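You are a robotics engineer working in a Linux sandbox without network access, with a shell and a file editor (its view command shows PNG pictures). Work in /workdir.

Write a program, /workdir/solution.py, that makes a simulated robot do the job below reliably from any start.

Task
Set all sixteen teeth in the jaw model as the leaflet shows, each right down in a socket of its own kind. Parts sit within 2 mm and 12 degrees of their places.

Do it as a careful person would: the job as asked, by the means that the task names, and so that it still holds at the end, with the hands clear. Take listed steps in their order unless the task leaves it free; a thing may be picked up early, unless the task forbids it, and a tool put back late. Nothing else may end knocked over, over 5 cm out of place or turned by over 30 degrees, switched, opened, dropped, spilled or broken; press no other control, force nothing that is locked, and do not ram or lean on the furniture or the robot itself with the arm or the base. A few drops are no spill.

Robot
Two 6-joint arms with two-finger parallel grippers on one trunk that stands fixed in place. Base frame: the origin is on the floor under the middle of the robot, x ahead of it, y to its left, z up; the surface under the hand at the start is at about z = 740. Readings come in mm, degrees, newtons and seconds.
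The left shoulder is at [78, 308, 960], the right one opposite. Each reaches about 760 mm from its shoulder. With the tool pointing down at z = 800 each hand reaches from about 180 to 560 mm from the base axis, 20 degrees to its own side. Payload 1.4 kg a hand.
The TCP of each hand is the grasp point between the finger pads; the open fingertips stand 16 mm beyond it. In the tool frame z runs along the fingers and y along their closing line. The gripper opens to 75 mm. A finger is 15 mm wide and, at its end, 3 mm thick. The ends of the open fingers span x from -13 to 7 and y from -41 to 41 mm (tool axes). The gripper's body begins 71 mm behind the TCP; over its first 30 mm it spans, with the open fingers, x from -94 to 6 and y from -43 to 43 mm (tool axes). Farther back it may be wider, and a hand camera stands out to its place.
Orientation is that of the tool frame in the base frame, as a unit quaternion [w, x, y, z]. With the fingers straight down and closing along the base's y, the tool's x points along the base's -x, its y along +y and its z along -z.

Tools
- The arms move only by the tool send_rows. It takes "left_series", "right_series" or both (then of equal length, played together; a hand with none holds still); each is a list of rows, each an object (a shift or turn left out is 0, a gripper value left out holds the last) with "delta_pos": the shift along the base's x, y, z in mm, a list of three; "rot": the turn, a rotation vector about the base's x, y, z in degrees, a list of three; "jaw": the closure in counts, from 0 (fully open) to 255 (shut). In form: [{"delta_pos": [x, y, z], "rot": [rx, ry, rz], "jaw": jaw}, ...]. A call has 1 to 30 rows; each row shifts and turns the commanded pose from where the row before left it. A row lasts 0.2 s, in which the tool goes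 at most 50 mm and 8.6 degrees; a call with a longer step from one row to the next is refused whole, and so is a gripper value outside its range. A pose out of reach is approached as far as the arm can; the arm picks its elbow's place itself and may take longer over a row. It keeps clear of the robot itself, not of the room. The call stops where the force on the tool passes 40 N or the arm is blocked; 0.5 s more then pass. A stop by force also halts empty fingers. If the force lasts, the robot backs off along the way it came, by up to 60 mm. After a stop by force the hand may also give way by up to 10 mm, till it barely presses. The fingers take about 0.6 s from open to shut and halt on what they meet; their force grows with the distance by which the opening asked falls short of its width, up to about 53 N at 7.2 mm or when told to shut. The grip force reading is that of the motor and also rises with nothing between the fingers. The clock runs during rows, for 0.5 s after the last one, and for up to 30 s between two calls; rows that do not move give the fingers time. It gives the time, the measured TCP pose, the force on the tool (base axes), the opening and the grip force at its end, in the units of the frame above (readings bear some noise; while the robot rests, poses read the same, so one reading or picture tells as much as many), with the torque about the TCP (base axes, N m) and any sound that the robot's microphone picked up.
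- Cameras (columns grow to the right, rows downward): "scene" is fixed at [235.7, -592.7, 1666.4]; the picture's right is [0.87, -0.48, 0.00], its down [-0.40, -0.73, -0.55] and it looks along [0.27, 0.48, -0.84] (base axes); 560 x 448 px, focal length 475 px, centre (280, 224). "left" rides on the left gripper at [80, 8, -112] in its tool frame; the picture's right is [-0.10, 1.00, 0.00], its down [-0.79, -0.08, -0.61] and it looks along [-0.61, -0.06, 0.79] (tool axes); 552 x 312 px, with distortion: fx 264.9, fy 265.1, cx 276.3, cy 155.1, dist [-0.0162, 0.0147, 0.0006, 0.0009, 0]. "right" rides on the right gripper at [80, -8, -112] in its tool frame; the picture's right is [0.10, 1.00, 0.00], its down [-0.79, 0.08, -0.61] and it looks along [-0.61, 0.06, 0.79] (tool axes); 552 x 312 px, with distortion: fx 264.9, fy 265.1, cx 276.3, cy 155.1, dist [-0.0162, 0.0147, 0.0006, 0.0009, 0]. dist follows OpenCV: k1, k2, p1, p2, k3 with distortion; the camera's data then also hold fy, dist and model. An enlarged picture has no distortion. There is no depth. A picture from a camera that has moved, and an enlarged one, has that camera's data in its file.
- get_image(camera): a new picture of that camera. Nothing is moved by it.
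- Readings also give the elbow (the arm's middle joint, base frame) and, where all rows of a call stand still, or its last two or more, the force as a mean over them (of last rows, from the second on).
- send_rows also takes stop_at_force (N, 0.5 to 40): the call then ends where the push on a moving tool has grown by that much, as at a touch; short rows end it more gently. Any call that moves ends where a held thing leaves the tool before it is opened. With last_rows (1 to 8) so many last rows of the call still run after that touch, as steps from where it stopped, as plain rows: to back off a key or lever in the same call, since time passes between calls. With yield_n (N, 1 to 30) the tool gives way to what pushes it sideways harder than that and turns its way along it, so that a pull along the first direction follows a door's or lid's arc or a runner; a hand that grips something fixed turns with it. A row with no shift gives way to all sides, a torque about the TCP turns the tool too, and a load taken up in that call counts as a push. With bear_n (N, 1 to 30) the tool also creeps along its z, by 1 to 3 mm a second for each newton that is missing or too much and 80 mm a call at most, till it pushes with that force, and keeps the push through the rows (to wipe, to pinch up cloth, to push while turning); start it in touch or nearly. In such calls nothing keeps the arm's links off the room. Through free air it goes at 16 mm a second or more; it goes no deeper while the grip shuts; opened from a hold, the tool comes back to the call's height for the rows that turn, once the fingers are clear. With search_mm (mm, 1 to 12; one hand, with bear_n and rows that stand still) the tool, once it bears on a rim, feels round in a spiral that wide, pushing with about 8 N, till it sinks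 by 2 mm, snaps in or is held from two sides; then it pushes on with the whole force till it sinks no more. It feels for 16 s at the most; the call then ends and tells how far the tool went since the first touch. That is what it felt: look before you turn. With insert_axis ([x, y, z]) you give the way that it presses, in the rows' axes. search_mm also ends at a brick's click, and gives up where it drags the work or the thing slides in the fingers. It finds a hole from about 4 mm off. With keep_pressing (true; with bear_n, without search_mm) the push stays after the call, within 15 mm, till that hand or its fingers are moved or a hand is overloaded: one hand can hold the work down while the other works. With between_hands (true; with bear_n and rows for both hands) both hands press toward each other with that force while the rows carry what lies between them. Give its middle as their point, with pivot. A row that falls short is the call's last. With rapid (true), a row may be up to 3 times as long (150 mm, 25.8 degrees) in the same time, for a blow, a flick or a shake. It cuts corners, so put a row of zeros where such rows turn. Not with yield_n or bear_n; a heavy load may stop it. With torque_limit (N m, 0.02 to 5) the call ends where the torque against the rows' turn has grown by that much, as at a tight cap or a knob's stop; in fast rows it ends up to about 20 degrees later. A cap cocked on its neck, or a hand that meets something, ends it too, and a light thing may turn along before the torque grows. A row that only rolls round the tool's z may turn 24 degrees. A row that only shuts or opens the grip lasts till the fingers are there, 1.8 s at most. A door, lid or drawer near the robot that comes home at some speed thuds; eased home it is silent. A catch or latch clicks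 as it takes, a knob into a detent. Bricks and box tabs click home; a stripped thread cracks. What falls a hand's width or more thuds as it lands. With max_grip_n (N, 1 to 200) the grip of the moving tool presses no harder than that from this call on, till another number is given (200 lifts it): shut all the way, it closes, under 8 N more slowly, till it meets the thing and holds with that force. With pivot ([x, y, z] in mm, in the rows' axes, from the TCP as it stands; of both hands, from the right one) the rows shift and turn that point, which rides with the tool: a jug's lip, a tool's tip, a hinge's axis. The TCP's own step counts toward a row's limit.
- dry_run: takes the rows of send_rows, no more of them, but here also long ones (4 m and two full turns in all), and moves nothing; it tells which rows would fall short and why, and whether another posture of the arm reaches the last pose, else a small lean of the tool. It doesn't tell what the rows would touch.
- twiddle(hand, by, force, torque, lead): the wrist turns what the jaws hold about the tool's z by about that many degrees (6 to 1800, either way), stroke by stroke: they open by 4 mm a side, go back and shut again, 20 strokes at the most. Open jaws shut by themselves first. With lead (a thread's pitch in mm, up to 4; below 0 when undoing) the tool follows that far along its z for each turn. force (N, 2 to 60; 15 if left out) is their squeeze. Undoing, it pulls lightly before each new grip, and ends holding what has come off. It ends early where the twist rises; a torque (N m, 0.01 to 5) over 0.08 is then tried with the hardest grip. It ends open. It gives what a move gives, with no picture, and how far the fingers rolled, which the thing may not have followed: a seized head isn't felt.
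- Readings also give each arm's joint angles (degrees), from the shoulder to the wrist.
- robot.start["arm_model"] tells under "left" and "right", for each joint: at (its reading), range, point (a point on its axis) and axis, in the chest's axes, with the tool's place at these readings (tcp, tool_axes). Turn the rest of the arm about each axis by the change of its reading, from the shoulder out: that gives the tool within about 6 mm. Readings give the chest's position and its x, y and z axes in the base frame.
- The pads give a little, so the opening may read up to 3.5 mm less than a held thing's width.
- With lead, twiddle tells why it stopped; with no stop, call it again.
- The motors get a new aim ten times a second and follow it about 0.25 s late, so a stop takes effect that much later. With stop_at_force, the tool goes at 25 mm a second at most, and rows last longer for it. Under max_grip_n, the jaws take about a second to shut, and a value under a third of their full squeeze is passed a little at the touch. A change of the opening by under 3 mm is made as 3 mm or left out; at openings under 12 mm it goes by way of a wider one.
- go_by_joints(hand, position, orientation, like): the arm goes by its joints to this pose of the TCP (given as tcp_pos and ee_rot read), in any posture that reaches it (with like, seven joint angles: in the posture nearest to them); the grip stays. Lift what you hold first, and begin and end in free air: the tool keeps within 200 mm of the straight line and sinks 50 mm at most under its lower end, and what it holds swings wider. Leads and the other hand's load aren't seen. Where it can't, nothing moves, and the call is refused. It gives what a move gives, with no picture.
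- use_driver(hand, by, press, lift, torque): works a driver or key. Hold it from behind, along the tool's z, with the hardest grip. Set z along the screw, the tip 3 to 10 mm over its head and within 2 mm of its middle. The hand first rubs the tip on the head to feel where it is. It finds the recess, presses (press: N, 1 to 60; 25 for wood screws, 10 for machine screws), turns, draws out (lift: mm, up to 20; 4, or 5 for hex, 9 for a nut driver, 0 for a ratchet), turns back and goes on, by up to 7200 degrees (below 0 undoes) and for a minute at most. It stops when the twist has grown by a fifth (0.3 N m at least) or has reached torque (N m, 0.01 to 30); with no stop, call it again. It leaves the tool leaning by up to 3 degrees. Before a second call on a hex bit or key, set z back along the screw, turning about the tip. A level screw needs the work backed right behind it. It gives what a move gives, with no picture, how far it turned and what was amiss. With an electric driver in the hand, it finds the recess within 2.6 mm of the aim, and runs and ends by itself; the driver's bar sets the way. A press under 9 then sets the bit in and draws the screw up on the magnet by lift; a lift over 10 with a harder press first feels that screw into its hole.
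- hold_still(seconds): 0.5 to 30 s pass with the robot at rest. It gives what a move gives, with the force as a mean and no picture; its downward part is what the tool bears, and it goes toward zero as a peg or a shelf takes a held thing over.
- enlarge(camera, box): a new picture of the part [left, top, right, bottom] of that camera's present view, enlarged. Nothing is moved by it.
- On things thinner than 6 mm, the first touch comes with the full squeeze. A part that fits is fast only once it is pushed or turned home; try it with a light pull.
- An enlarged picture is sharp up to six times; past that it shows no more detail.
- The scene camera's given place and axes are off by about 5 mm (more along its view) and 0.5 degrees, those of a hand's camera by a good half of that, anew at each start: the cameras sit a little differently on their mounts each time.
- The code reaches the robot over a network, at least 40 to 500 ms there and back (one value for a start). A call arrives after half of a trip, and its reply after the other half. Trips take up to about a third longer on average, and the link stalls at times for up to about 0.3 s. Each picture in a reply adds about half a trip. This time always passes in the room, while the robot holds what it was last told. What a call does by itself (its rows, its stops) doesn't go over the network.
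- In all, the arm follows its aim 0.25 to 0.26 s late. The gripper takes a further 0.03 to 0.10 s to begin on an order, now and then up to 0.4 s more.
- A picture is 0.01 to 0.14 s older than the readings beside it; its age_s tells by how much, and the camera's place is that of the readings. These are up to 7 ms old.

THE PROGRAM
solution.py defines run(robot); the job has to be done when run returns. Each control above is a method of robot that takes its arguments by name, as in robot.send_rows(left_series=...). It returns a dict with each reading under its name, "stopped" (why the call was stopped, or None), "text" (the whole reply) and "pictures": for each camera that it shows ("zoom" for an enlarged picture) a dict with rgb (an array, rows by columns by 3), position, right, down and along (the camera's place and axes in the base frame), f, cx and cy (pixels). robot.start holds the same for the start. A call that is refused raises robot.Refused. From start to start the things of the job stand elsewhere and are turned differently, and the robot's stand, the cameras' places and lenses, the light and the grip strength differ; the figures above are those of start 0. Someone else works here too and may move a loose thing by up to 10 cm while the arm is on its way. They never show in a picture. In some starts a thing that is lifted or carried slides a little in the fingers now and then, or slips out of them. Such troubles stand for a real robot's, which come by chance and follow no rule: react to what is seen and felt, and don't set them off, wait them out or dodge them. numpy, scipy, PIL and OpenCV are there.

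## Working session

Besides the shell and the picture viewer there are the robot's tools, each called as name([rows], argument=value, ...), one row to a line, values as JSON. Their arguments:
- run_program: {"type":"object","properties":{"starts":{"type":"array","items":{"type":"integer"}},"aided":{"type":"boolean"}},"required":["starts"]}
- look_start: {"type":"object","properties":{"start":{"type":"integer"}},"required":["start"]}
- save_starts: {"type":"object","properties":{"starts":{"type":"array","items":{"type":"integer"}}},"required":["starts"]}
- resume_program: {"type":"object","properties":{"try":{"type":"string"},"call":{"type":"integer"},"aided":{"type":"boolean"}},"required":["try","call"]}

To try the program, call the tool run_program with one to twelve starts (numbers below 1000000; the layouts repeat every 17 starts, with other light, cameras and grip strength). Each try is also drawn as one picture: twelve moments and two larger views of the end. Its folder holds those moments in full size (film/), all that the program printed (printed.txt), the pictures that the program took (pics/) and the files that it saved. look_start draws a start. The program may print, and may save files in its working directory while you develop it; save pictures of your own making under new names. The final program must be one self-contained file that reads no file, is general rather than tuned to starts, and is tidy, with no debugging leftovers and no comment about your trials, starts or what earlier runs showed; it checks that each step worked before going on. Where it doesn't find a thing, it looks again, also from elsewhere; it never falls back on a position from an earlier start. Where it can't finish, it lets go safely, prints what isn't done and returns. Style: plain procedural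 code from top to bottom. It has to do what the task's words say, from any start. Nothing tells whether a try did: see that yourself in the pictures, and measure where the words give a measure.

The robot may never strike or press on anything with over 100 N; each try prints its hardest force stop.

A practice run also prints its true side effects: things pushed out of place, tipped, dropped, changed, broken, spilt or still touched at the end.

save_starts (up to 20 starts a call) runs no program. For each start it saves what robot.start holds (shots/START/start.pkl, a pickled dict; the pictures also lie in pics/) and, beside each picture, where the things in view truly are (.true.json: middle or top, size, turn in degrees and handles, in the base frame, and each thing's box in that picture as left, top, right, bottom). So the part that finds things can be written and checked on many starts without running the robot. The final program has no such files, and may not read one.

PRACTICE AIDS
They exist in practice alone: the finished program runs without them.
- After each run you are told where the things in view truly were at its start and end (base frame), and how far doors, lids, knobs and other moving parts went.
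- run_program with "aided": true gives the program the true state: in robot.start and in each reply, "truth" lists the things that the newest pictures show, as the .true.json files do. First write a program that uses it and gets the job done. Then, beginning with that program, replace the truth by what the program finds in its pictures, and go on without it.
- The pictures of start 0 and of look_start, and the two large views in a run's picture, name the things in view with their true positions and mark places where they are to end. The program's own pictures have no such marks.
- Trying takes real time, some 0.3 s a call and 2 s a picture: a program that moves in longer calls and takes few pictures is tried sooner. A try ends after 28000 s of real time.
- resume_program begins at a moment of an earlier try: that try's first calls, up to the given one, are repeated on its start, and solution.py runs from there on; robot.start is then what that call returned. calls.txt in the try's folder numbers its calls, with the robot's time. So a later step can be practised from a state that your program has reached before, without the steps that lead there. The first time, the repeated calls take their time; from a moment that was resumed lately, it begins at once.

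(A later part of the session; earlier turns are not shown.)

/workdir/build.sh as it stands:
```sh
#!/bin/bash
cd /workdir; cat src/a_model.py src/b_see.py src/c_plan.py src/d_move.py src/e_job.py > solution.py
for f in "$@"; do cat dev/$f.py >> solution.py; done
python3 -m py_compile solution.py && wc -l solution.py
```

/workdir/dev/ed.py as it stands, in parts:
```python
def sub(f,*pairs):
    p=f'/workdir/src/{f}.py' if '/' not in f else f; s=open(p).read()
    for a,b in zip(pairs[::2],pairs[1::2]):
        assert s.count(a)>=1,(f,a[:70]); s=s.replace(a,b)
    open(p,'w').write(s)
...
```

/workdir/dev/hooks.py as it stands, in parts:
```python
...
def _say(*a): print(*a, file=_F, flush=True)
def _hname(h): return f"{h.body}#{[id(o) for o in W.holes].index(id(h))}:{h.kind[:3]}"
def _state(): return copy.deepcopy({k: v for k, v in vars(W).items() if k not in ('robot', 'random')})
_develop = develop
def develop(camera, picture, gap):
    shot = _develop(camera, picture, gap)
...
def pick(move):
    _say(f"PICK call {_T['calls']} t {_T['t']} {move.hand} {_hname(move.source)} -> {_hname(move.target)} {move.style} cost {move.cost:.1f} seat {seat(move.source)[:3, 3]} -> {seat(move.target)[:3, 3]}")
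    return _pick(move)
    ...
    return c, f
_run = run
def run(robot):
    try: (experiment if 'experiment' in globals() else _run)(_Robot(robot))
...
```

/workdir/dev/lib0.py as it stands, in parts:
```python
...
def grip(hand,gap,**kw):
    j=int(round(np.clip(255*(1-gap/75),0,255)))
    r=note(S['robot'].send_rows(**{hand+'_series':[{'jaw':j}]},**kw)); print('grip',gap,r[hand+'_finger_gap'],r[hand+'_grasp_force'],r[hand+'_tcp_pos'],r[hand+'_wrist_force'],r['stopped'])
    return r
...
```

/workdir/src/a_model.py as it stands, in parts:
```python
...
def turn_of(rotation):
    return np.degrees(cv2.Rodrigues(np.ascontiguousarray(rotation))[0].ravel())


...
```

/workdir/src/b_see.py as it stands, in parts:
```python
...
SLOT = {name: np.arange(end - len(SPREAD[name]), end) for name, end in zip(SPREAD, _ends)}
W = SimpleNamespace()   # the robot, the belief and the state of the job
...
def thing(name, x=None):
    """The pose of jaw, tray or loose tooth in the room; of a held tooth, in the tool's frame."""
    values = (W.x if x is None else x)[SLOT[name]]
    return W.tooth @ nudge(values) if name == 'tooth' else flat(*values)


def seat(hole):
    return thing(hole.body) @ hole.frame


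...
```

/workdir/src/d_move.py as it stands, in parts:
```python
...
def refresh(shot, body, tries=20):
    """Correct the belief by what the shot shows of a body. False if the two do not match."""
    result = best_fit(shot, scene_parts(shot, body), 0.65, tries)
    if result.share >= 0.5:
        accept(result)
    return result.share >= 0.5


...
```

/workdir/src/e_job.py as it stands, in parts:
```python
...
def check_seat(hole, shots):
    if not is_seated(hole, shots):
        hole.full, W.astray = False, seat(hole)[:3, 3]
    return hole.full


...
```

```bash
cd /workdir && cat src/e_job.py
```

```text
# ---------------------------------------------------------------- finding the things

def begin(robot):
    start = robot.start
    vars(W).clear()
    W.robot, W.read, W.gap, W.q, W.last_q, W.random = robot, {}, {}, {}, {}, np.random.default_rng(0)
    W.play, W.lag = ({hand: np.zeros(6) for hand in SIDE} for _ in range(2))
    note(start)
    W.command, W.tooth = dict(W.read), np.eye(4)
    W.active = W.held = W.loose = W.astray = W.unsure = None
    W.found, W.measured = set(), set()
    W.gains = {camera: grey_gains(picture['rgb']) for camera, picture in start['pictures'].items()}
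    W.mount = {hand: inverse(W.read[hand]) @ picture_pose(start['pictures'][hand]) for hand in SIDE}
    W.x, W.cov = np.zeros(_ends[-1]), np.diag(np.square(np.concatenate(list(SPREAD.values()))))
    W.holes = [SimpleNamespace(body='jaw', kind=kind, frame=flat(x, side * y, 0, side * yaw), full=False)
               for side in (1, -1) for kind, x, y, yaw in SOCKETS]
    W.holes += [SimpleNamespace(body=tray, kind=WISDOM, frame=flat(x, y, 0, 0), full=True) for tray in TRAYS for x, y in TRAY_HOLES]
    W.x[SLOT['jaw']] = 520, 0, GUM_Z, 0
    for tray in TRAYS:
        W.x[SLOT[tray]] = 520, 0, TRAY_Z, 0


def measure_camera(hand):
    """Find where the hand's camera sits, from the fingertips in its picture."""
    shot = take(hand, (138, 50, 414, 206))
    result = fit(shot, hand_parts(shot, 'finger'), None, (12, 9, 6, 4, 3, 2, 1.5))
    if result.share > 0.75:
        accept(result)
    return result.share > 0.75


def name_teeth(shot, tray):
    """How well each kind of crown matches each hole of a tray."""
    scores = []
    for hole in W.holes:
        if hole.body == tray:
            row = []
            for kind in ORDER:
                lines = outlines(shot, [hole_part(hole, kind, True)] + hand_parts(shot), W.x)
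                offsets = np.concatenate([find_edges(shot, line, 3) / line.scale for line in lines] + [[np.nan] * 5])
                row.append(np.nan_to_num(np.exp(-offsets ** 2 / 2)).mean())
            scores.append(row)
    return np.array(scores)


def middle_of(body):
    return carry(thing(body), (80 * (body == 'jaw'), 0, 0))


def nearer_hand(point):
    return 'left' if point[1] > thing('jaw')[1, 3] / 2 else 'right'


def study(hand, body, distance, pitch):
    """Look at a body from afar and fix its place. The shot, or None if the picture does not match."""
    shot = look_at(hand, middle_of(body), distance, pitch)
    if hand not in W.measured and measure_camera(hand):
        W.measured.add(hand)
    result = lock_on(shot, body, (body_parts(body) if body == 'jaw' else [rim_part(body)]) + hand_parts(shot))
    if result.share > 0.7:
        accept(result)
        return shot
    return None


def find(body, shots, span, yaws):
    """Find a body in these pictures, else in new ones from both hands, and confirm it from close by."""
    middle = W.x[SLOT[body]]
    others = [(middle_of(other), 190 if 'jaw' in (body, other) else 130) for other in W.found - {body}]
    for pitch in (10, 25, None):
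        W.x[SLOT[body]] = middle
        believe(body, likeliest(shots, W.x, body, span, yaws, others)[SLOT[body]], SPREAD[body])
        hand = nearer_hand(middle_of(body))
        shot = view_pose(hand, middle_of(body), 350) is not None and study(hand, body, 350, 0)
        if shot:
            W.found.add(body)
            return shot
        if pitch:
            shots = [look_at(hand, (480, SIDE[hand] * y, TRAY_Z), 420, pitch) for hand in SIDE for y in (100, 350)]
    raise Trouble('the ' + body + ' is not to be found')


def find_again(hand, body):
    """Find the jaw or a tray that has been moved."""
    drift(hand + ' joints', 0.5 ** 2)
    drift(hand + ' stretch', 4 ** 2)
    shot = look_at(hand, middle_of(body), 420, 10)
    find(body, [shot], 150, W.x[SLOT[body]][3] + np.arange(-45, 46, 3))


def measure_stretch(hand):
    """Watch the jaw while the elbow straightens, to learn how the arm's error changes."""
    x, y, _ = middle_of('jaw') - [60, SIDE[hand] * 300, 0]
    for elbow in ELBOWS[1:]:
        shoulder = 73 - 0.46 * elbow
        travel(hand, q=np.array([-SIDE[hand] * np.degrees(np.arctan2(y, x)), shoulder, elbow, 165 - shoulder - elbow, 90, 0]))
        refresh(take(hand, WIDE), 'jaw')


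def survey():
    """Find the jaw and the trays, and tell the teeth apart."""
    shots = [develop('scene', W.robot.start['pictures']['scene'], 0)]
    for hand in SIDE:
        park(hand)
    shots.append(take('scene'))
    find('jaw', shots, 330, np.arange(-45, 46, 3))
    scores = []
    for tray in TRAYS:
        shot = find(tray, shots, 600, np.arange(-180, 0, 4))
        views = [shot, study(shot.camera, tray, 300, 25)]
        scores.append(sum(name_teeth(view, tray) for view in views if view))
        for distance, pitch in ((380, 0), (300, 35)):
            study(shot.camera, 'jaw', distance, pitch)
        measure_stretch(shot.camera)
    kinds = [hole.kind for hole in W.holes if hole.body == 'jaw']
    choice = linear_sum_assignment(-np.vstack(scores)[:, [ORDER.index(kind) for kind in kinds]])[1]
    for hole, k in zip([hole for hole in W.holes if hole.body != 'jaw'], choice):
        hole.kind = kinds[k]


# ---------------------------------------------------------------- finding a tooth that is astray

def look_of(shot, look, points):
    """The picture's values at these points of the room."""
    uv = pixels(shot, carry(inverse(camera_pose(shot, W.x)), points))
    column, row = np.clip(uv, 0, shot.size - 1).astype(int).T
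    return np.where(((uv >= 0) & (uv < shot.size)).all(1), shot.looks[look][row, column], 0)


def likeness(shot, kind, necks, axes):
    """How much the picture looks like a tooth, a tan root and a bright crown, for each neck and axis."""
    side = np.cross(axes, necks - camera_pose(shot, W.x)[:3, 3])
    side /= np.linalg.norm(side, axis=1, keepdims=True) + 1e-9
    height, neck, half = CROWN[kind][-1][0], max(CROWN[kind][0][1:]), width(kind, 0) / 2

    def at(look, *spots):
        return np.sort([look_of(shot, look, necks + along * axes + across * side) for along, across in spots], 0)

    core = [(height * share, half * across) for share, across in ((0.15, 0), (0.4, 0.45), (0.4, -0.45), (0.7, 0))]
    halo = [(height * share, way * (half + 4)) for share in (0.2, 0.6) for way in (1, -1)] + [(height + 6, 0)]
    root = at('tan', (-23, 0), (-14, 0), (-5, neck / 3), (-5, -neck / 3)).mean(0)
    crown = np.clip((at('crown', *core)[:3].mean(0) - at('crown', *halo)[2:].mean(0)) / 40, 0, 1)
    stray = at('tan', (-ROOT - 6, 0), (-20, neck + 1), (-20, -neck - 1), (-8, neck + 4), (-8, -neck - 4)).mean(0)
    return np.minimum(root, crown) + 0.2 * (root + crown) - 0.7 * stray - at('tan', *core).mean(0) - at('gum', *core).mean(0)


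def resting_points(shot):
    """Places just over the table, and over what stands on it, that the camera can see."""
    heights, points = height_map(), np.mgrid[200:800:4, -700:700:4, 0:1].reshape(3, -1).T.astype(float)
    points[:, 2] = height_at(heights, points) + 9
    sight = camera_pose(shot, W.x)[:3, 3] - points
    rays = points + np.linspace(20, 70, 8)[:, None, None] * sight / sight[:, 2:]
    return points[(points[:, 2] < GUM_Z + 12) & (height_at(heights, rays) < rays[..., 2] + 10).all(0)]


def free_guesses(shots, kind, points, apart):
    """The likeliest poses of a tooth with the middle of its root at one of the points, and the root's length."""
    points = points[np.min([look_of(shot, 'tan', points) for shot in shots], 0) > 0.3]
    axes = np.tile(directions(), (len(points), 1))
    necks = np.repeat(points, len(directions()), 0) + ROOT / 2 * axes
    scores = np.mean([likeness(shot, kind, necks, axes) for shot in shots], 0) - 0.2 * abs(axes[:, 2] - 0.15)
    guesses = []
    while len(scores) and scores.max() > 0.3 and len(guesses) < 12:
        k = scores.argmax()
        level = np.cross((0, 0, 1), axes[k]) / np.hypot(*axes[k][:2])
        frame = pose(necks[k], np.column_stack([level, np.cross(axes[k], level), axes[k]]))
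        guesses += [(frame @ flat(0, 0, 0, roll), ROOT) for roll in (0, 90)]
        scores[np.linalg.norm(necks - necks[k], axis=1) + 20 * np.linalg.norm(axes - axes[k], axis=1) < apart] = 0
    return guesses


def hole_guesses(shots, point):
    """Poses of a tooth standing in an empty hole near the point that shows something bright, and what shows of its root."""
    guesses = []
    for hole in W.holes:
        crown = carry(seat(hole), [(0, 0, 12)])
        bright = [look_of(shot, 'crown', crown) > 70 + 70 * look_of(shot, 'gum', crown) or look_of(shot, 'tan', crown) > 0.5 for shot in shots]
        if not hole.full and all(bright) and np.linalg.norm((crown[0] - point)[:2]) < 150:
            guesses += [(raised(seat(hole), height), height) for height in (0, 8, 16)]
    return guesses


def fit_loose(shots, kind, guesses):
    """The best of the guesses at a loose tooth, each fitted to the shots in turn; the belief stays as it was."""
    before, best = (W.x, W.cov), SimpleNamespace(share=0)
    others = np.array([carry(seat(hole), (0, 0, 10)) for hole in W.holes if hole.full] + [(0, 0, 0)])
    for frame, root in guesses:
        W.x, W.cov, W.tooth = before[0].copy(), before[1].copy(), frame
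        W.loose, shares = SimpleNamespace(body='tooth', kind=kind, frame=np.eye(4), full=True, root=root), []
        believe('tooth', 0, [6, 6, 6, 15, 15, 15] if root == ROOT else [3, 3, 4, 10, 10, 15])
        for shot in shots:
            drift('tooth', 0.7 ** 2)
            result = fit(shot, scene_parts(shot, 'tooth'), None, (8, 5, 3.5, 2.5, 2, 1.5))
            W.x, W.cov = result.x, result.cov
            shares.append(result.share * min(result.count / 35, 1))
        crown = carry(thing('tooth'), (0, 0, 10))
        if np.mean(shares) > best.share and np.linalg.norm(others - crown, axis=1).min() > 12:
            best = SimpleNamespace(share=np.mean(shares), x=W.x, cov=W.cov, tooth=W.tooth, loose=W.loose, place=thing('tooth')[:3, 3])
    (W.x, W.cov), W.loose = before, None
    return best


def rest_loose():
    """Where crown or root of the loose tooth come close to what is under them, they lie on it."""
    heights = height_map(W.loose)
    for points in (crown_points(W.loose.kind), root_points(W.loose.kind)[24:]):
        lowest = points[[carry(thing('tooth'), points)[:, 2].argmin()]]
        at = carry(thing('tooth'), lowest)[0]
        if abs(at[2] - height_at(heights, at)) < 7:
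            slope = np.array([carry(thing('tooth', W.x + step), lowest)[0, 2] - at[2] for step in np.eye(len(W.x))])
            gain = W.cov @ slope / (slope @ W.cov @ slope + 0.5 ** 2)
            W.x, W.cov = W.x + gain * (height_at(heights, at) - at[2]), W.cov - np.outer(gain, slope @ W.cov)


def view_of(point, distance, pitch=0, swing=0):
    """A shot of the point from whichever hand can take it, fitted to the nearest of jaw and trays; or None."""
    for hand in sorted(SIDE, key=lambda hand: hand != nearer_hand(point)):
        if view_pose(hand, point, distance, pitch, swing) is not None:
            if W.gap[hand] < 70:
                set_gap(hand, 75)
            shot = look_at(hand, point, distance, pitch, swing)
            refresh(shot, min(W.found, key=lambda body: np.linalg.norm(middle_of(body) - point)), 4)
            return shot
    return None


def measure_tooth(kind, place):
    """Look closely from two sides at what may be the tooth. True if it is; it then counts as loose, or as in its hole."""
    shots = []
    for pitch, swing in ((0, -30), (15, 35)):
        shot = view_of(place, 230, pitch, swing)
        if shot:
            shots.append(shot)
            seen = fit_loose([shot], kind, free_guesses([shot], kind, resting_points(shot), 40) + hole_guesses([shot], place))
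            place = seen.place if seen.share > 0.6 else place
    points = place + np.mgrid[-44:45:4, -44:45:4, -32:33:4].reshape(3, -1).T
    seen = shots and fit_loose(shots, kind, free_guesses(shots, kind, points, 14) + hole_guesses(shots, place))
    if not seen or seen.share < 0.5:
        return False
    W.x, W.cov, W.tooth, W.loose, W.astray = seen.x, seen.cov, seen.tooth, seen.loose, None
    for hole in W.holes:
        off = inverse(seat(hole)) @ thing('tooth')
        if hole.kind == kind and not hole.full and np.linalg.norm(off[:3, 3]) < 4 and abs(off[0, 0]) > 0.9 and off[2, 2] > 0.97:
            hole.full = True
            hole.full = hole.body != 'jaw' or is_seated(hole, shots)
            W.loose = None if hole.full else W.loose
            return True
    if W.loose.root == ROOT:
        rest_loose()
    return True


def find_tooth(kind):
    """Search the table for the tooth that is astray, beginning where it was last."""
    last, tried = np.append(W.astray[:2], TRAY_Z), [np.zeros(3)]
    others = [np.array([x, y, TRAY_Z]) for x in (340, 480, 620) for y in np.linspace(-450, 450, 5)]
    others += [carry(thing('jaw'), (x, y, -40)) for x, y in ((60, 0), (150, 0), (130, 130), (130, -130))]
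    for point in [last] + sorted(others, key=lambda point: np.linalg.norm(point - last)):
        shot = view_of(point, 330)
        if shot:
            seen = fit_loose([shot], kind, free_guesses([shot], kind, resting_points(shot), 40) + hole_guesses([shot], point))
            if seen.share > 0.55 and sum(np.linalg.norm(tried - seen.place, axis=1) < 25) < 2:
                tried.append(seen.place)
                if measure_tooth(kind, seen.place):
                    return True
    return False


# ---------------------------------------------------------------- checking seats

def looks_seated(shot, hole):
    """Whether the shot shows this socket's crown where it belongs, and nothing of its root."""
    lines = [line for line in outlines(shot, scene_parts(shot, 'jaw'), W.x) if line.part.hole is hole]
    if not lines or lines[0].share < 0.25:
        return False
    neck = rings([np.multiply(CROWN[hole.kind][0], 0.85) + [z, 0, 0] for z in (1.5, 3, 5)])
    return agreement(shot, lines)[0] > 0.35 and look_of(shot, 'bare root', carry(seat(hole), neck)).sum() < 3


def is_seated(hole, shots):
    """Judge by these shots and, while they leave a doubt, by closer ones from other sides."""
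    more = (view_of(seat(hole)[:3, 3], 200, 20, swing) for swing in (0, -45, 45))
    return any(shot and looks_seated(shot, hole) for shot in itertools.chain(shots, more))


def check_seat(hole, shots):
    if not is_seated(hole, shots):
        hole.full, W.astray = False, seat(hole)[:3, 3]
    return hole.full


# ---------------------------------------------------------------- picking and placing

def see_held(shot, rolls=(0,)):
    """Find how the tooth sits in the fingers. It may have slid, or be rolled otherwise than was thought."""
    parts, thought, best = tooth_parts('held', W.held.kind) + hand_parts(shot), W.tooth, None
    for roll, slid in [(0, False)] * (len(rolls) == 1) + [(roll, True) for roll in rolls]:
        W.tooth = thought @ flat(0, 0, 0, roll)
        believe('tooth', 0, [3, 1, 3, 4, 7, 4] if slid else [1, 0.7, 1, 2, 2, 1])
        result = best_fit(shot, parts, 0.65, 6) if slid else fit(shot, parts)
        offsets = [find_edges(shot, line, 2) / line.scale for line in result.lines if line.part.look == 'root']
        misfit = abs(np.ptp(carry(thing('tooth', result.x), crown_points(W.held.kind))[:, 1]) - 1.4 - W.gap[shot.camera])
        result.score = np.nan_to_num(np.exp(-np.concatenate(offsets + [[np.nan]]) ** 2 / 0.5)).mean() - 0.15 * (slid + max(misfit - 0.7, 0))
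        if best is None or result.score > best.score:
            best, best.tooth = result, thing('tooth', result.x) if slid else thought
            best.x[SLOT['tooth']] *= not slid
    W.tooth = best.tooth
    accept(best)


def staging(hand, goal, point):
    """A pose near the goal, with room round it, from which the hand's camera has the point well in its picture."""
    back = goal[:3, :3] @ [1, 0, -1] * [1, 1, 0]
    back /= np.linalg.norm(back)
    options = np.array(list(itertools.product(range(0, 150, 15), (-15, 0, 15, 45), (0, 7, 14, 21))))
    frames = np.array([pose(goal[:3, 3] + distance * back + [0, 0, up], turn(tilt * np.cross(back, (0, 0, 1))) @ goal[:3, :3])
                       for distance, up, tilt in options])
    seen = np.array([carry(inverse(frame @ W.mount[hand]), point) for frame in frames])
    room = clearance(cv2.dilate(height_map(), np.ones((17, 17))), frames, swept_points(hand))
    costs = (abs(options) @ [1 / 60, 1 / 15, 1 / 7] + reach_cost(hand, frames, 5) + np.maximum(12 - room, 0)
             + 30 * np.maximum(-0.3 - seen[:, 1] / seen[:, 2], 0))
    return frames[costs.argmin()]


def pick(move):
    hand, hole = move.hand, move.source

    def goal(height):
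        return raised(seat(hole) @ move.grip, height)

    clear = max(44, GUM_Z + 35 - goal(0)[2, 3]) if W.loose else 44
    set_gap(hand, move.opening)
    travel(hand, staging(hand, goal(clear + 11), seat(hole)[:3, 3]))
    track(hand, hole.body, WIDE)
    steer(hand, goal(clear), goal(26))
    track(hand, hole.body, CLOSE)
    settle(hand, goal(24), 1.5)
    hole.full, W.astray = False, seat(hole)[:3, 3]
    steer(hand, goal(1))
    settle(hand, goal(0))
    note(W.robot.send_rows(**{hand + '_series': [{'jaw': 255}]}, max_grip_n=25))
    if W.gap[hand] < 9 or move.width and abs(W.gap[hand] - move.width + 1) > (6 if W.loose else 3):
        raise Trouble('the fingers did not close on the tooth')
    W.tooth, rolls = inverse(tool(hand)) @ seat(hole), (0, 90) if W.loose else (0,)
    W.tooth[1, 3] -= carry(W.tooth, (0, 0, 10))[1] * bool(move.width)
    W.held, W.loose, W.astray = SimpleNamespace(hand=hand, kind=hole.kind, target=move.target), None, None
    believe('tooth', 0, SPREAD['tooth'])
    steer(hand, raised(tool(hand), clear), pace=8)
    if move.target:
        see_held(take(hand, CLOSE), rolls)


def insert(hand, hole, release):
    """Lower the held tooth into the hole until it is at the pose of release, and let go."""
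    lift = np.linalg.norm(release[:3, 3])

    def goal(height, aside=(0, 0)):
        return seat(hole) @ pose((*aside, 0)) @ release @ pose((0, 0, height - lift)) @ inverse(thing('tooth'))

    def left():
        return tool(hand)[2, 3] - goal(lift)[2, 3]

    travel(hand, staging(hand, goal(80), seat(hole)[:3, 3]))
    track(hand, hole.body, WIDE)
    steer(hand, goal(68), goal(40))
    for aside in ((0, 0), (0, 0), (3, 0), (-3, 0), (0, 3), (0, -3)):
        for _ in range(3):
            before = goal(34)[:2, 3] - tool(hand)[:2, 3]
            see_held(track(hand, hole.body, CLOSE))
            correction = np.linalg.norm(goal(34)[:2, 3] - tool(hand)[:2, 3] - before)
            settle(hand, goal(34, aside))
            if correction < 3:
                break
        if steer(hand, goal(33, aside), goal(lift, aside), pace=6) and left() < 11:
            settle(hand, goal(lift), 2, 1)
        if left() < 6:
            hole.full = True
            let_go(hand, 42)
            return
        steer(hand, goal(40))
    W.held.target = None
    raise Trouble('the tooth does not go in')


def lay_down(hand):
    """Lay the held tooth on the table, to be gripped anew."""
    frames, costs = laying_costs(hand, W.held.kind, thing('tooth'))
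    if np.isinf(costs.min()):
        raise Trouble('there is no place to lay the tooth down')
    goal = frames[costs.argmin()]
    travel(hand, raised(goal, 80))
    steer(hand, raised(goal, 6))
    settle(hand, goal, 2, 2)
    W.astray = carry(goal @ thing('tooth'), (0, 0, 0))
    let_go(hand, 60)


def place():
    """Put the held tooth in its planned hole; failing that in a tray, or on the table."""
    hand, heights = W.held.hand, height_map()
    for hole in [W.held.target] + holes_of(W.held.kind, False, False) if W.held.target else []:
        cost, release = place_costs(hand, hole, inverse(thing('tooth'))[None], np.array([W.gap[hand]]), heights)
        if np.isfinite(cost[0]):
            insert(hand, hole, release[0])
            shot = take(hand, CLOSE)
            if hole.body == 'jaw' and not check_seat(hole, [shot] * refresh(shot, 'jaw')):
                raise Trouble('the tooth is not right down in its socket')
            return
    lay_down(hand)


# ---------------------------------------------------------------- the job

def back_off():
    """After trouble: get the hand clear, and look again for what has come into doubt."""
    hand = W.active
    if W.loose:
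        W.astray, W.loose = thing('tooth')[:3, 3], None
    if not W.held:
        set_gap(hand, W.gap[hand] + 10)
    if tool(hand)[2, 3] < GUM_Z + 70:
        steer(hand, raised(tool(hand), GUM_Z + 80 - tool(hand)[2, 3]))
    if W.unsure in W.found:
        find_again(hand, W.unsure)
    W.unsure = None


def set_teeth(kind):
    """Fill all sockets of this kind."""
    for _ in range(20):
        if not holes_of(kind, True, False):
            return True
        try:
            if W.held:
                place()
            elif W.astray is not None:
                if not find_tooth(kind):
                    return False
            elif move := plan(kind):
                pick(move)
                place()
            else:
                return False
        except Trouble as trouble:
            print(f'{kind}: {trouble}')
            back_off()
    return not holes_of(kind, True, False)


def inspect_jaw():
    """Look the jaw over from both sides, and set again any tooth that is not right."""
    doubtful = [hole for hole in W.holes if hole.body == 'jaw']
    for side in (1, -1):
        shot = view_of(carry(thing('jaw'), (70, side * 60, 0)), 270, 20)
        doubtful = [hole for hole in doubtful if not (shot and looks_seated(shot, hole))]
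    for hole in doubtful:
        if not check_seat(hole, []) and not set_teeth(hole.kind):
            break


def work():
    survey()
    if all(set_teeth(kind) for kind in ORDER):
        inspect_jaw()


def empty_hands():
    if W.held:
        lay_down(W.held.hand)


def clear_hands():
    if W.active:
        park(W.active)


def run(robot):
    begin(robot)
    for step in (work, empty_hands, clear_hands):
        try:
            step()
        except (Trouble, robot.Refused) as trouble:
            print('Stopped:', trouble)
    missing = [f'{len(holes_of(kind, True, False))} x {kind}' for kind in ORDER if holes_of(kind, True, False)]
    print('Not set: ' + ', '.join(missing) if missing else 'All sixteen teeth are set.')
```

```bash
cd /workdir && python3 - <<'E'
exec(open('/workdir/dev/ed.py').read())
import inspect
print(open('/workdir/dev/ed.py').read())
s=open('dev/hooks.py').read()
s=s.replace('''def _hname(h): return f"{h.body}#{[id(o) for o in W.holes].index(id(h))}:{h.kind[:3]}"''',
'''def _hname(h):
    if h is None: return 'None'
    if h.body == 'tooth': return f'loose(root {h.root})'
    return f"{h.body}#{[id(o) for o in W.holes].index(id(h))}:{h.kind[:3]}"''')
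s=s.replace('''{move.style} cost {move.cost:.1f} seat {seat(move.source)[:3, 3]} -> {seat(move.target)[:3, 3]}")''',
'''grip rot {turn_of(move.grip[:3, :3])} open {move.opening:.0f} cost {move.cost:.1f} seat {seat(move.source)[:3, 3]} axis {seat(move.source)[:3, 2]} -> {move.target and seat(move.target)[:3, 3]}")''')
s=s.replace('''_run = run
''','''def _traced(name, show):
    f = globals()[name]
    def g(*a, **k):
        t0 = time.process_time()
        try: r = f(*a, **k)
        except Trouble as e:
            _say(f'  TROUBLE in {name}: {e} (call {_T.get("calls")})'); raise
        _say(f'  {name.upper()} [{time.process_time() - t0:.1f}s call {_T.get("calls")}]', show(r, *a)); return r
    globals()[name] = g
_traced('measure_tooth', lambda r, kind, place: f"{r} at {place} -> " + (f"{thing('tooth')[:3, 3]} axis {thing('tooth')[:3, 2]} loose {bool(W.loose)}" if r else ''))
_traced('find_tooth', lambda r, kind: r)
_traced('lay_down', lambda r, hand: f'{W.astray}')
_traced('insert', lambda r, hand, hole, release: _hname(hole))
_traced('check_seat', lambda r, hole, shots: f'{_hname(hole)} {r}')
_traced('find_again', lambda r, hand, body: f'{body} {W.x[SLOT[body]]}')
_traced('inspect_jaw', lambda r: '')
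_traced('back_off', lambda r: '')
_traced('plan', lambda r, kind: '')
_fit_loose = fit_loose
def fit_loose(shots, kind, guesses):
    t0 = time.process_time(); r = _fit_loose(shots, kind, guesses)
    _say(f"   loose pics {[s.index for s in shots]} guesses {len(guesses)} share {r.share:.2f} {getattr(r, 'place', '')} root {r.loose.root if r.share else ''} [{time.process_time() - t0:.1f}s]")
    return r
_run = run
''')
open('dev/hooks.py','w').write(s)
E
./build.sh hooks
```

```text
def sub(f,*pairs):
    p=f'/workdir/src/{f}.py' if '/' not in f else f; s=open(p).read()
    for a,b in zip(pairs[::2],pairs[1::2]):
        assert s.count(a)>=1,(f,a[:70]); s=s.replace(a,b)
    open(p,'w').write(s)
def between(f,a,b,new):
    p=f'/workdir/src/{f}.py'; s=open(p).read(); i=s.index(a); j=s.index(b,i) if b else len(s)
    open(p,'w').write(s[:i]+new+s[j:])

1464 solution.py
```

run_program(starts=[30,1001,77777])

```text
start 30: the program ran to its end; ended at 123 s after 61 calls; force stops 0; side effects: none; picture: runs/016_start30/film.png
truly, at the start (base frame, mm): incisor tooth middle [497.0, -208.0, 776.0], turned -96.0 degrees; incisor tooth middle [455.0, 466.0, 776.0], turned -88.0 degrees; incisor tooth middle [523.0, 410.0, 776.0], turned -88.0 degrees; incisor tooth middle [569.0, -157.0, 776.0], turned -96.0 degrees; canine tooth middle [519.0, 526.0, 778.0], turned -88.0 degrees; canine tooth middle [491.0, -265.0, 778.0], turned -96.0 degrees; premolar tooth middle [457.0, 408.0, 774.0], turned -88.0 degrees; premolar tooth middle [509.0, -92.0, 774.0], turned -96.0 degrees; premolar tooth middle [563.0, -214.0, 774.0], turned -96.0 degrees; premolar tooth middle [525.0, 352.0, 774.0], turned -88.0 degrees; molar tooth middle [453.0, 524.0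, 773.0], turned -88.0 degrees; molar tooth middle [557.0, -272.0, 773.0], turned -96.0 degrees; molar tooth middle [503.0, -150.0, 773.0], turned -96.0 degrees; molar tooth middle [521.0, 468.0, 773.0], turned -88.0 degrees; wisdom tooth middle [574.0, -99.0, 772.0], turned -96.0 degrees; wisdom tooth middle [459.0, 350.0, 772.0], turned -88.0 degrees
truly, at the end (base frame, mm): incisor tooth middle [497.0, -208.0, 776.0], turned -96.0 degrees; incisor tooth middle [455.0, 466.0, 776.0], turned -88.0 degrees; incisor tooth middle [523.0, 410.0, 776.0], turned -88.0 degrees; incisor tooth middle [569.0, -157.0, 776.0], turned -96.0 degrees; canine tooth middle [519.0, 526.0, 778.0], turned -88.0 degrees; canine tooth middle [491.0, -265.0, 778.0], turned -96.0 degrees; premolar tooth middle [457.0, 408.0, 774.0], turned -88.0 degrees; premolar tooth middle [509.0, -92.0, 774.0], turned -96.0 degrees; premolar tooth middle [563.0, -214.0, 774.0], turned -96.0 degrees; molar tooth middle [453.0, 524.0, 773.0], turned -88.0 degrees; molar tooth middle [557.0, -272.0, 773.0], turned -96.0 degrees; molar tooth middle [503.0, -150.0, 773.0], turned -96.0 degrees; molar tooth middle [521.0, 468.0, 773.0], turned -88.0 degrees; wisdom tooth middle [574.0, -99.0, 772.0], turned -96.0 degrees; wisdom tooth middle [680.0, 69.0, 798.0], turned -179.0 degrees; jaw model middle [599.0, 148.0, 785.0], turned -76.0 degrees
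ot check_seat(hole, [shot] * refresh(shot, 'jaw')):
                                                   ~~~~~~~^~~~~~~~~~~~~~~~~~~~~~
TypeError: can't multiply sequence by non-int of type 'numpy.bool'

start 1001: the program ran to its end; ended at 120 s after 64 calls; force stops 0; side effects: none; picture: runs/016_start1001/film.png
truly, at the start (base frame, mm): incisor tooth middle [536.0, -325.0, 776.0], turned -103.0 degrees; incisor tooth middle [507.0, 329.0, 776.0], turned -103.0 degrees; incisor tooth middle [558.0, 258.0, 776.0], turned -103.0 degrees; incisor tooth middle [614.0, -283.0, 776.0], turned -103.0 degrees; canine tooth middle [584.0, 371.0, 778.0], turned -103.0 degrees; canine tooth middle [523.0, -381.0, 778.0], turned -103.0 degrees; premolar tooth middle [494.0, 273.0, 774.0], turned -103.0 degrees; premolar tooth middle [563.0, -212.0, 774.0], turned -103.0 degrees; premolar tooth middle [601.0, -340.0, 774.0], turned -103.0 degrees; premolar tooth middle [546.0, 202.0, 774.0], turned -103.0 degrees; molar tooth middle [520.0, 386.0, 773.0], turned -103.0 degrees; molar tooth middle [588.0, -396.0, 773.0], turned -103.0 degrees; molar tooth middle [550.0, -268.0, 773.0], turned -103.0 degrees; molar tooth middle [571.0, 315.0, 773.0], turned -103.0 degrees; wisdom tooth middle [627.0, -227.0, 772.0], turned -103.0 degrees; wisdom tooth middle [481.0, 216.0, 772.0], turned -103.0 degrees
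truly, at the end (base frame, mm): incisor tooth middle [536.0, -325.0, 776.0], turned -103.0 degrees; incisor tooth middle [507.0, 329.0, 776.0], turned -103.0 degrees; incisor tooth middle [558.0, 258.0, 776.0], turned -103.0 degrees; incisor tooth middle [614.0, -283.0, 776.0], turned -103.0 degrees; canine tooth middle [584.0, 371.0, 778.0], turned -103.0 degrees; canine tooth middle [523.0, -381.0, 778.0], turned -103.0 degrees; premolar tooth middle [494.0, 273.0, 774.0], turned -103.0 degrees; premolar tooth middle [563.0, -212.0, 774.0], turned -103.0 degrees; premolar tooth middle [601.0, -340.0, 774.0], turned -103.0 degrees; premolar tooth middle [546.0, 202.0, 774.0], turned -103.0 degrees; molar tooth middle [520.0, 386.0, 773.0], turned -103.0 degrees; molar tooth middle [588.0, -396.0, 773.0], turned -103.0 degrees; molar tooth middle [550.0, -268.0, 773.0], turned -103.0 degrees; molar tooth middle [571.0, 315.0, 773.0], turned -103.0 degrees; wisdom tooth middle [627.0, -227.0, 772.0], turned -103.0 degrees; wisdom tooth middle [664.0, 89.0, 798.0], turned -170.0 degrees
ot check_seat(hole, [shot] * refresh(shot, 'jaw')):
                                                   ~~~~~~~^~~~~~~~~~~~~~~~~~~~~~
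TypeError: can't multiply sequence by non-int of type 'numpy.bool'

start 77777: the program ran to its end; ended at 116 s after 62 calls; force stops 0; side effects: none; picture: runs/016_start77777/film.png
truly, at the start (base frame, mm): incisor tooth middle [503.0, 351.0, 776.0], turned -79.0 degrees; canine tooth middle [557.0, 420.0, 778.0], turned -79.0 degrees; canine tooth middle [484.0, -366.0, 778.0], turned -79.0 degrees; premolar tooth middle [453.0, -195.0, 774.0], turned -79.0 degrees; premolar tooth middle [539.0, -297.0, 774.0], turned -79.0 degrees; molar tooth middle [492.0, 408.0, 773.0], turned -79.0 degrees; molar tooth middle [549.0, -354.0, 773.0], turned -79.0 degrees; molar tooth middle [463.0, -252.0, 773.0], turned -79.0 degrees; molar tooth middle [568.0, 363.0, 773.0], turned -79.0 degrees; wisdom tooth middle [524.0, 237.0, 772.0], turned -79.0 degrees; yellow filler cap middle [317.0, 679.0, 748.0], turned 4.0 degrees; tooth holder middle [501.0, -274.0, 758.0], turned -79.0 degrees; black thumb nut middle [283.0, 752.0, 747.0], turned 4.0 degrees; tooth holder middle [541.0, 329.0, 758.0], turned -79.0 degrees; black thumb nut middle [348.0, 756.0, 747.0], turned 4.0 degrees; clear jar lid middle [473.0, 754.0, 754.0], turned -80.0 degrees
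truly, at the end (base frame, mm): incisor tooth middle [474.0, -309.0, 776.0], turned -80.0 degrees; incisor tooth middle [503.0, 351.0, 776.0], turned -79.0 degrees; canine tooth middle [557.0, 420.0, 778.0], turned -79.0 degrees; canine tooth middle [484.0, -366.0, 778.0], turned -79.0 degrees; premolar tooth middle [514.0, 294.0, 774.0], turned -79.0 degrees; premolar tooth middle [539.0, -297.0, 774.0], turned -79.0 degrees; molar tooth middle [492.0, 408.0, 773.0], turned -79.0 degrees; molar tooth middle [549.0, -354.0, 773.0], turned -79.0 degrees; molar tooth middle [463.0, -252.0, 773.0], turned -79.0 degrees; molar tooth middle [568.0, 363.0, 773.0], turned -79.0 degrees; wisdom tooth middle [675.0, 137.0, 798.0], turned 16.0 degrees; jaw model middle [621.0, 37.0, 785.0], turned -86.0 degrees; tooth holder middle [541.0, 329.0, 758.0], turned -79.0 degrees; leaflet middle [895.0, 15.0, 873.0], turned -90.0 degrees
ot check_seat(hole, [shot] * refresh(shot, 'jaw')):
                                                   ~~~~~~~^~~~~~~~~~~~~~~~~~~~~~
TypeError: can't multiply sequence by non-int of type 'numpy.bool'
```

```bash
cd /workdir && python3 - <<'E'
exec(open('/workdir/dev/ed.py').read())
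sub('e_job', "check_seat(hole, [shot] * refresh(shot, 'jaw'))", "check_seat(hole, [shot] if refresh(shot, 'jaw') else [])")
E
./build.sh hooks; grep -n "\* (\|\] \* " src/e_job.py | head -20
```

```text
1464 solution.py
41:                offsets = np.concatenate([find_edges(shot, line, 3) / line.scale for line in lines] + [[np.nan] * 5])
48:    return carry(thing(body), (80 * (body == 'jaw'), 0, 0))
80:            shots = [look_at(hand, (480, SIDE[hand] * y, TRAY_Z), 420, pitch) for hand in SIDE for y in (100, 350)]
94:    x, y, _ = middle_of('jaw') - [60, SIDE[hand] * 300, 0]
97:        travel(hand, q=np.array([-SIDE[hand] * np.degrees(np.arctan2(y, x)), shoulder, elbow, 165 - shoulder - elbow, 90, 0]))
141:    halo = [(height * share, way * (half + 4)) for share in (0.2, 0.6) for way in (1, -1)] + [(height + 6, 0)]
145:    return np.minimum(root, crown) + 0.2 * (root + crown) - 0.7 * stray - at('tan', *core).mean(0) - at('gum', *core).mean(0)
153:    rays = points + np.linspace(20, 70, 8)[:, None, None] * sight / sight[:, 2:]
213:            W.x, W.cov = W.x + gain * (height_at(heights, at) - at[2]), W.cov - np.outer(gain, slope @ W.cov)
298:    for roll, slid in [(0, False)] * (len(rolls) == 1) + [(roll, True) for roll in rolls]:
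304:        result.score = np.nan_to_num(np.exp(-np.concatenate(offsets + [[np.nan]]) ** 2 / 0.5)).mean() - 0.15 * (slid + max(misfit - 0.7, 0))
314:    back = goal[:3, :3] @ [1, 0, -1] * [1, 1, 0]
346:    W.tooth[1, 3] -= carry(W.tooth, (0, 0, 10))[1] * bool(move.width)
```

run_program(starts=[30,1001,77777])

```text
start 30: the program ran to its end; ended at 968 s after 493 calls; force stops 0; side effects: none; picture: runs/017_start30/film.png
truly, at the start (base frame, mm): incisor tooth middle [497.0, -208.0, 776.0], turned -96.0 degrees; incisor tooth middle [455.0, 466.0, 776.0], turned -88.0 degrees; incisor tooth middle [523.0, 410.0, 776.0], turned -88.0 degrees; incisor tooth middle [569.0, -157.0, 776.0], turned -96.0 degrees; canine tooth middle [519.0, 526.0, 778.0], turned -88.0 degrees; canine tooth middle [491.0, -265.0, 778.0], turned -96.0 degrees; premolar tooth middle [457.0, 408.0, 774.0], turned -88.0 degrees; premolar tooth middle [509.0, -92.0, 774.0], turned -96.0 degrees; premolar tooth middle [563.0, -214.0, 774.0], turned -96.0 degrees; premolar tooth middle [525.0, 352.0, 774.0], turned -88.0 degrees; molar tooth middle [453.0, 524.0, 773.0], turned -88.0 degrees; molar tooth middle [557.0, -272.0, 773.0], turned -96.0 degrees; molar tooth middle [503.0, -150.0, 773.0], turned -96.0 degrees; molar tooth middle [521.0, 468.0, 773.0], turned -88.0 degrees; wisdom tooth middle [574.0, -99.0, 772.0], turned -96.0 degrees; wisdom tooth middle [459.0, 350.0, 772.0], turned -88.0 degrees
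truly, at the end (base frame, mm): incisor tooth middle [498.0, 134.0, 802.0], turned -83.0 degrees; incisor tooth middle [503.0, 113.0, 802.0], turned 112.0 degrees; incisor tooth middle [513.0, 95.0, 802.0], turned 130.0 degrees; incisor tooth middle [499.0, 155.0, 802.0], turned -101.0 degrees; canine tooth middle [532.0, 81.0, 804.0], turned 156.0 degrees; canine tooth middle [509.0, 175.0, 804.0], turned -128.0 degrees; premolar tooth middle [556.0, 74.0, 800.0], turned 167.0 degrees; premolar tooth middle [527.0, 193.0, 800.0], turned -140.0 degrees; premolar tooth middle [579.0, 70.0, 800.0], turned 174.0 degrees; premolar tooth middle [545.0, 207.0, 800.0], turned -147.0 degrees; molar tooth middle [604.0, 240.0, 799.0], turned -153.0 degrees; molar tooth middle [610.0, 68.0, 799.0], turned 179.0 degrees; molar tooth middle [572.0, 223.0, 799.0], turned 29.0 degrees; molar tooth middle [647.0, 68.0, 799.0], turned -179.0 degrees; wisdom tooth middle [634.0, 255.0, 798.0], turned -153.0 degrees; wisdom tooth middle [680.0, 68.0, 798.0], turned -179.0 degrees
wisdom tooth: the tray 1 is not where it was
wisdom tooth: the tray 1 is not where it was
molar: the tooth slipped from the fingers
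molar: the tooth slipped from the fingers
All sixteen teeth are set.

start 1001: the program ran to its end; ended at 777 s after 439 calls; force stops 0; side effects: none; picture: runs/017_start1001/film.png
truly, at the start (base frame, mm): incisor tooth middle [536.0, -325.0, 776.0], turned -103.0 degrees; incisor tooth middle [507.0, 329.0, 776.0], turned -103.0 degrees; incisor tooth middle [558.0, 258.0, 776.0], turned -103.0 degrees; incisor tooth middle [614.0, -283.0, 776.0], turned -103.0 degrees; canine tooth middle [584.0, 371.0, 778.0], turned -103.0 degrees; canine tooth middle [523.0, -381.0, 778.0], turned -103.0 degrees; premolar tooth middle [494.0, 273.0, 774.0], turned -103.0 degrees; premolar tooth middle [563.0, -212.0, 774.0], turned -103.0 degrees; premolar tooth middle [601.0, -340.0, 774.0], turned -103.0 degrees; premolar tooth middle [546.0, 202.0, 774.0], turned -103.0 degrees; molar tooth middle [520.0, 386.0, 773.0], turned -103.0 degrees; molar tooth middle [588.0, -396.0, 773.0], turned -103.0 degrees; molar tooth middle [550.0, -268.0, 773.0], turned -103.0 degrees; molar tooth middle [571.0, 315.0, 773.0], turned -103.0 degrees; wisdom tooth middle [627.0, -227.0, 772.0], turned -103.0 degrees; wisdom tooth middle [481.0, 216.0, 772.0], turned -103.0 degrees
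truly, at the end (base frame, mm): incisor tooth middle [506.0, 29.0, 802.0], turned -116.0 degrees; incisor tooth middle [504.0, -32.0, 802.0], turned 113.0 degrees; incisor tooth middle [498.0, -11.0, 802.0], turned 96.0 degrees; incisor tooth middle [499.0, 10.0, 802.0], turned -100.0 degrees; canine tooth middle [521.0, 47.0, 804.0], turned -144.0 degrees; canine tooth middle [517.0, -50.0, 804.0], turned 140.0 degrees; premolar tooth middle [565.0, 67.0, 800.0], turned -163.0 degrees; premolar tooth middle [560.0, -74.0, 800.0], turned 158.0 degrees; premolar tooth middle [538.0, -63.0, 800.0], turned 151.0 degrees; premolar tooth middle [543.0, 58.0, 800.0], turned -156.0 degrees; molar tooth middle [595.0, 75.0, 799.0], turned -167.0 degrees; molar tooth middle [588.0, -84.0, 799.0], turned 162.0 degrees; molar tooth middle [624.0, -95.0, 799.0], turned 165.0 degrees; molar tooth middle [631.0, 83.0, 799.0], turned -169.0 degrees; wisdom tooth middle [656.0, -103.0, 798.0], turned 167.0 degrees; wisdom tooth middle [664.0, 89.0, 798.0], turned -170.0 degrees
All sixteen teeth are set.

start 77777: the program ran to its end; ended at 795 s after 456 calls; force stops 0; side effects: none; picture: runs/017_start77777/film.png
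truly, at the start (base frame, mm): incisor tooth middle [503.0, 351.0, 776.0], turned -79.0 degrees; canine tooth middle [557.0, 420.0, 778.0], turned -79.0 degrees; canine tooth middle [484.0, -366.0, 778.0], turned -79.0 degrees; premolar tooth middle [453.0, -195.0, 774.0], turned -79.0 degrees; premolar tooth middle [539.0, -297.0, 774.0], turned -79.0 degrees; molar tooth middle [492.0, 408.0, 773.0], turned -79.0 degrees; molar tooth middle [549.0, -354.0, 773.0], turned -79.0 degrees; molar tooth middle [463.0, -252.0, 773.0], turned -79.0 degrees; molar tooth middle [568.0, 363.0, 773.0], turned -79.0 degrees; wisdom tooth middle [524.0, 237.0, 772.0], turned -79.0 degrees; yellow filler cap middle [317.0, 679.0, 748.0], turned 4.0 degrees; tooth holder middle [501.0, -274.0, 758.0], turned -79.0 degrees; black thumb nut middle [283.0, 752.0, 747.0], turned 4.0 degrees; tooth holder middle [541.0, 329.0, 758.0], turned -79.0 degrees; black thumb nut middle [348.0, 756.0, 747.0], turned 4.0 degrees; clear jar lid middle [473.0, 754.0, 754.0], turned -80.0 degrees
truly, at the end (base frame, mm): incisor tooth middle [519.0, 41.0, 802.0], turned 85.0 degrees; incisor tooth middle [528.0, 0.0, 802.0], turned -61.0 degrees; incisor tooth middle [521.0, 21.0, 802.0], turned -79.0 degrees; incisor tooth middle [524.0, 62.0, 802.0], turned 68.0 degrees; canine tooth middle [543.0, -16.0, 804.0], turned 146.0 degrees; canine tooth middle [537.0, 81.0, 804.0], turned 42.0 degrees; premolar tooth middle [557.0, 94.0, 800.0], turned 31.0 degrees; premolar tooth middle [565.0, -27.0, 800.0], turned 159.0 degrees; premolar tooth middle [588.0, -36.0, 800.0], turned -16.0 degrees; premolar tooth middle [579.0, 105.0, 800.0], turned 23.0 degrees; molar tooth middle [642.0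, 128.0, 799.0], turned -163.0 degrees; molar tooth middle [654.0, -50.0, 799.0], turned -9.0 degrees; molar tooth middle [617.0, -43.0, 799.0], turned -14.0 degrees; molar tooth middle [608.0, 116.0, 799.0], turned 20.0 degrees; wisdom tooth middle [687.0, -55.0, 798.0], turned -5.0 degrees; wisdom tooth middle [675.0, 137.0, 798.0], turned 16.0 degrees
All sixteen teeth are set.
```

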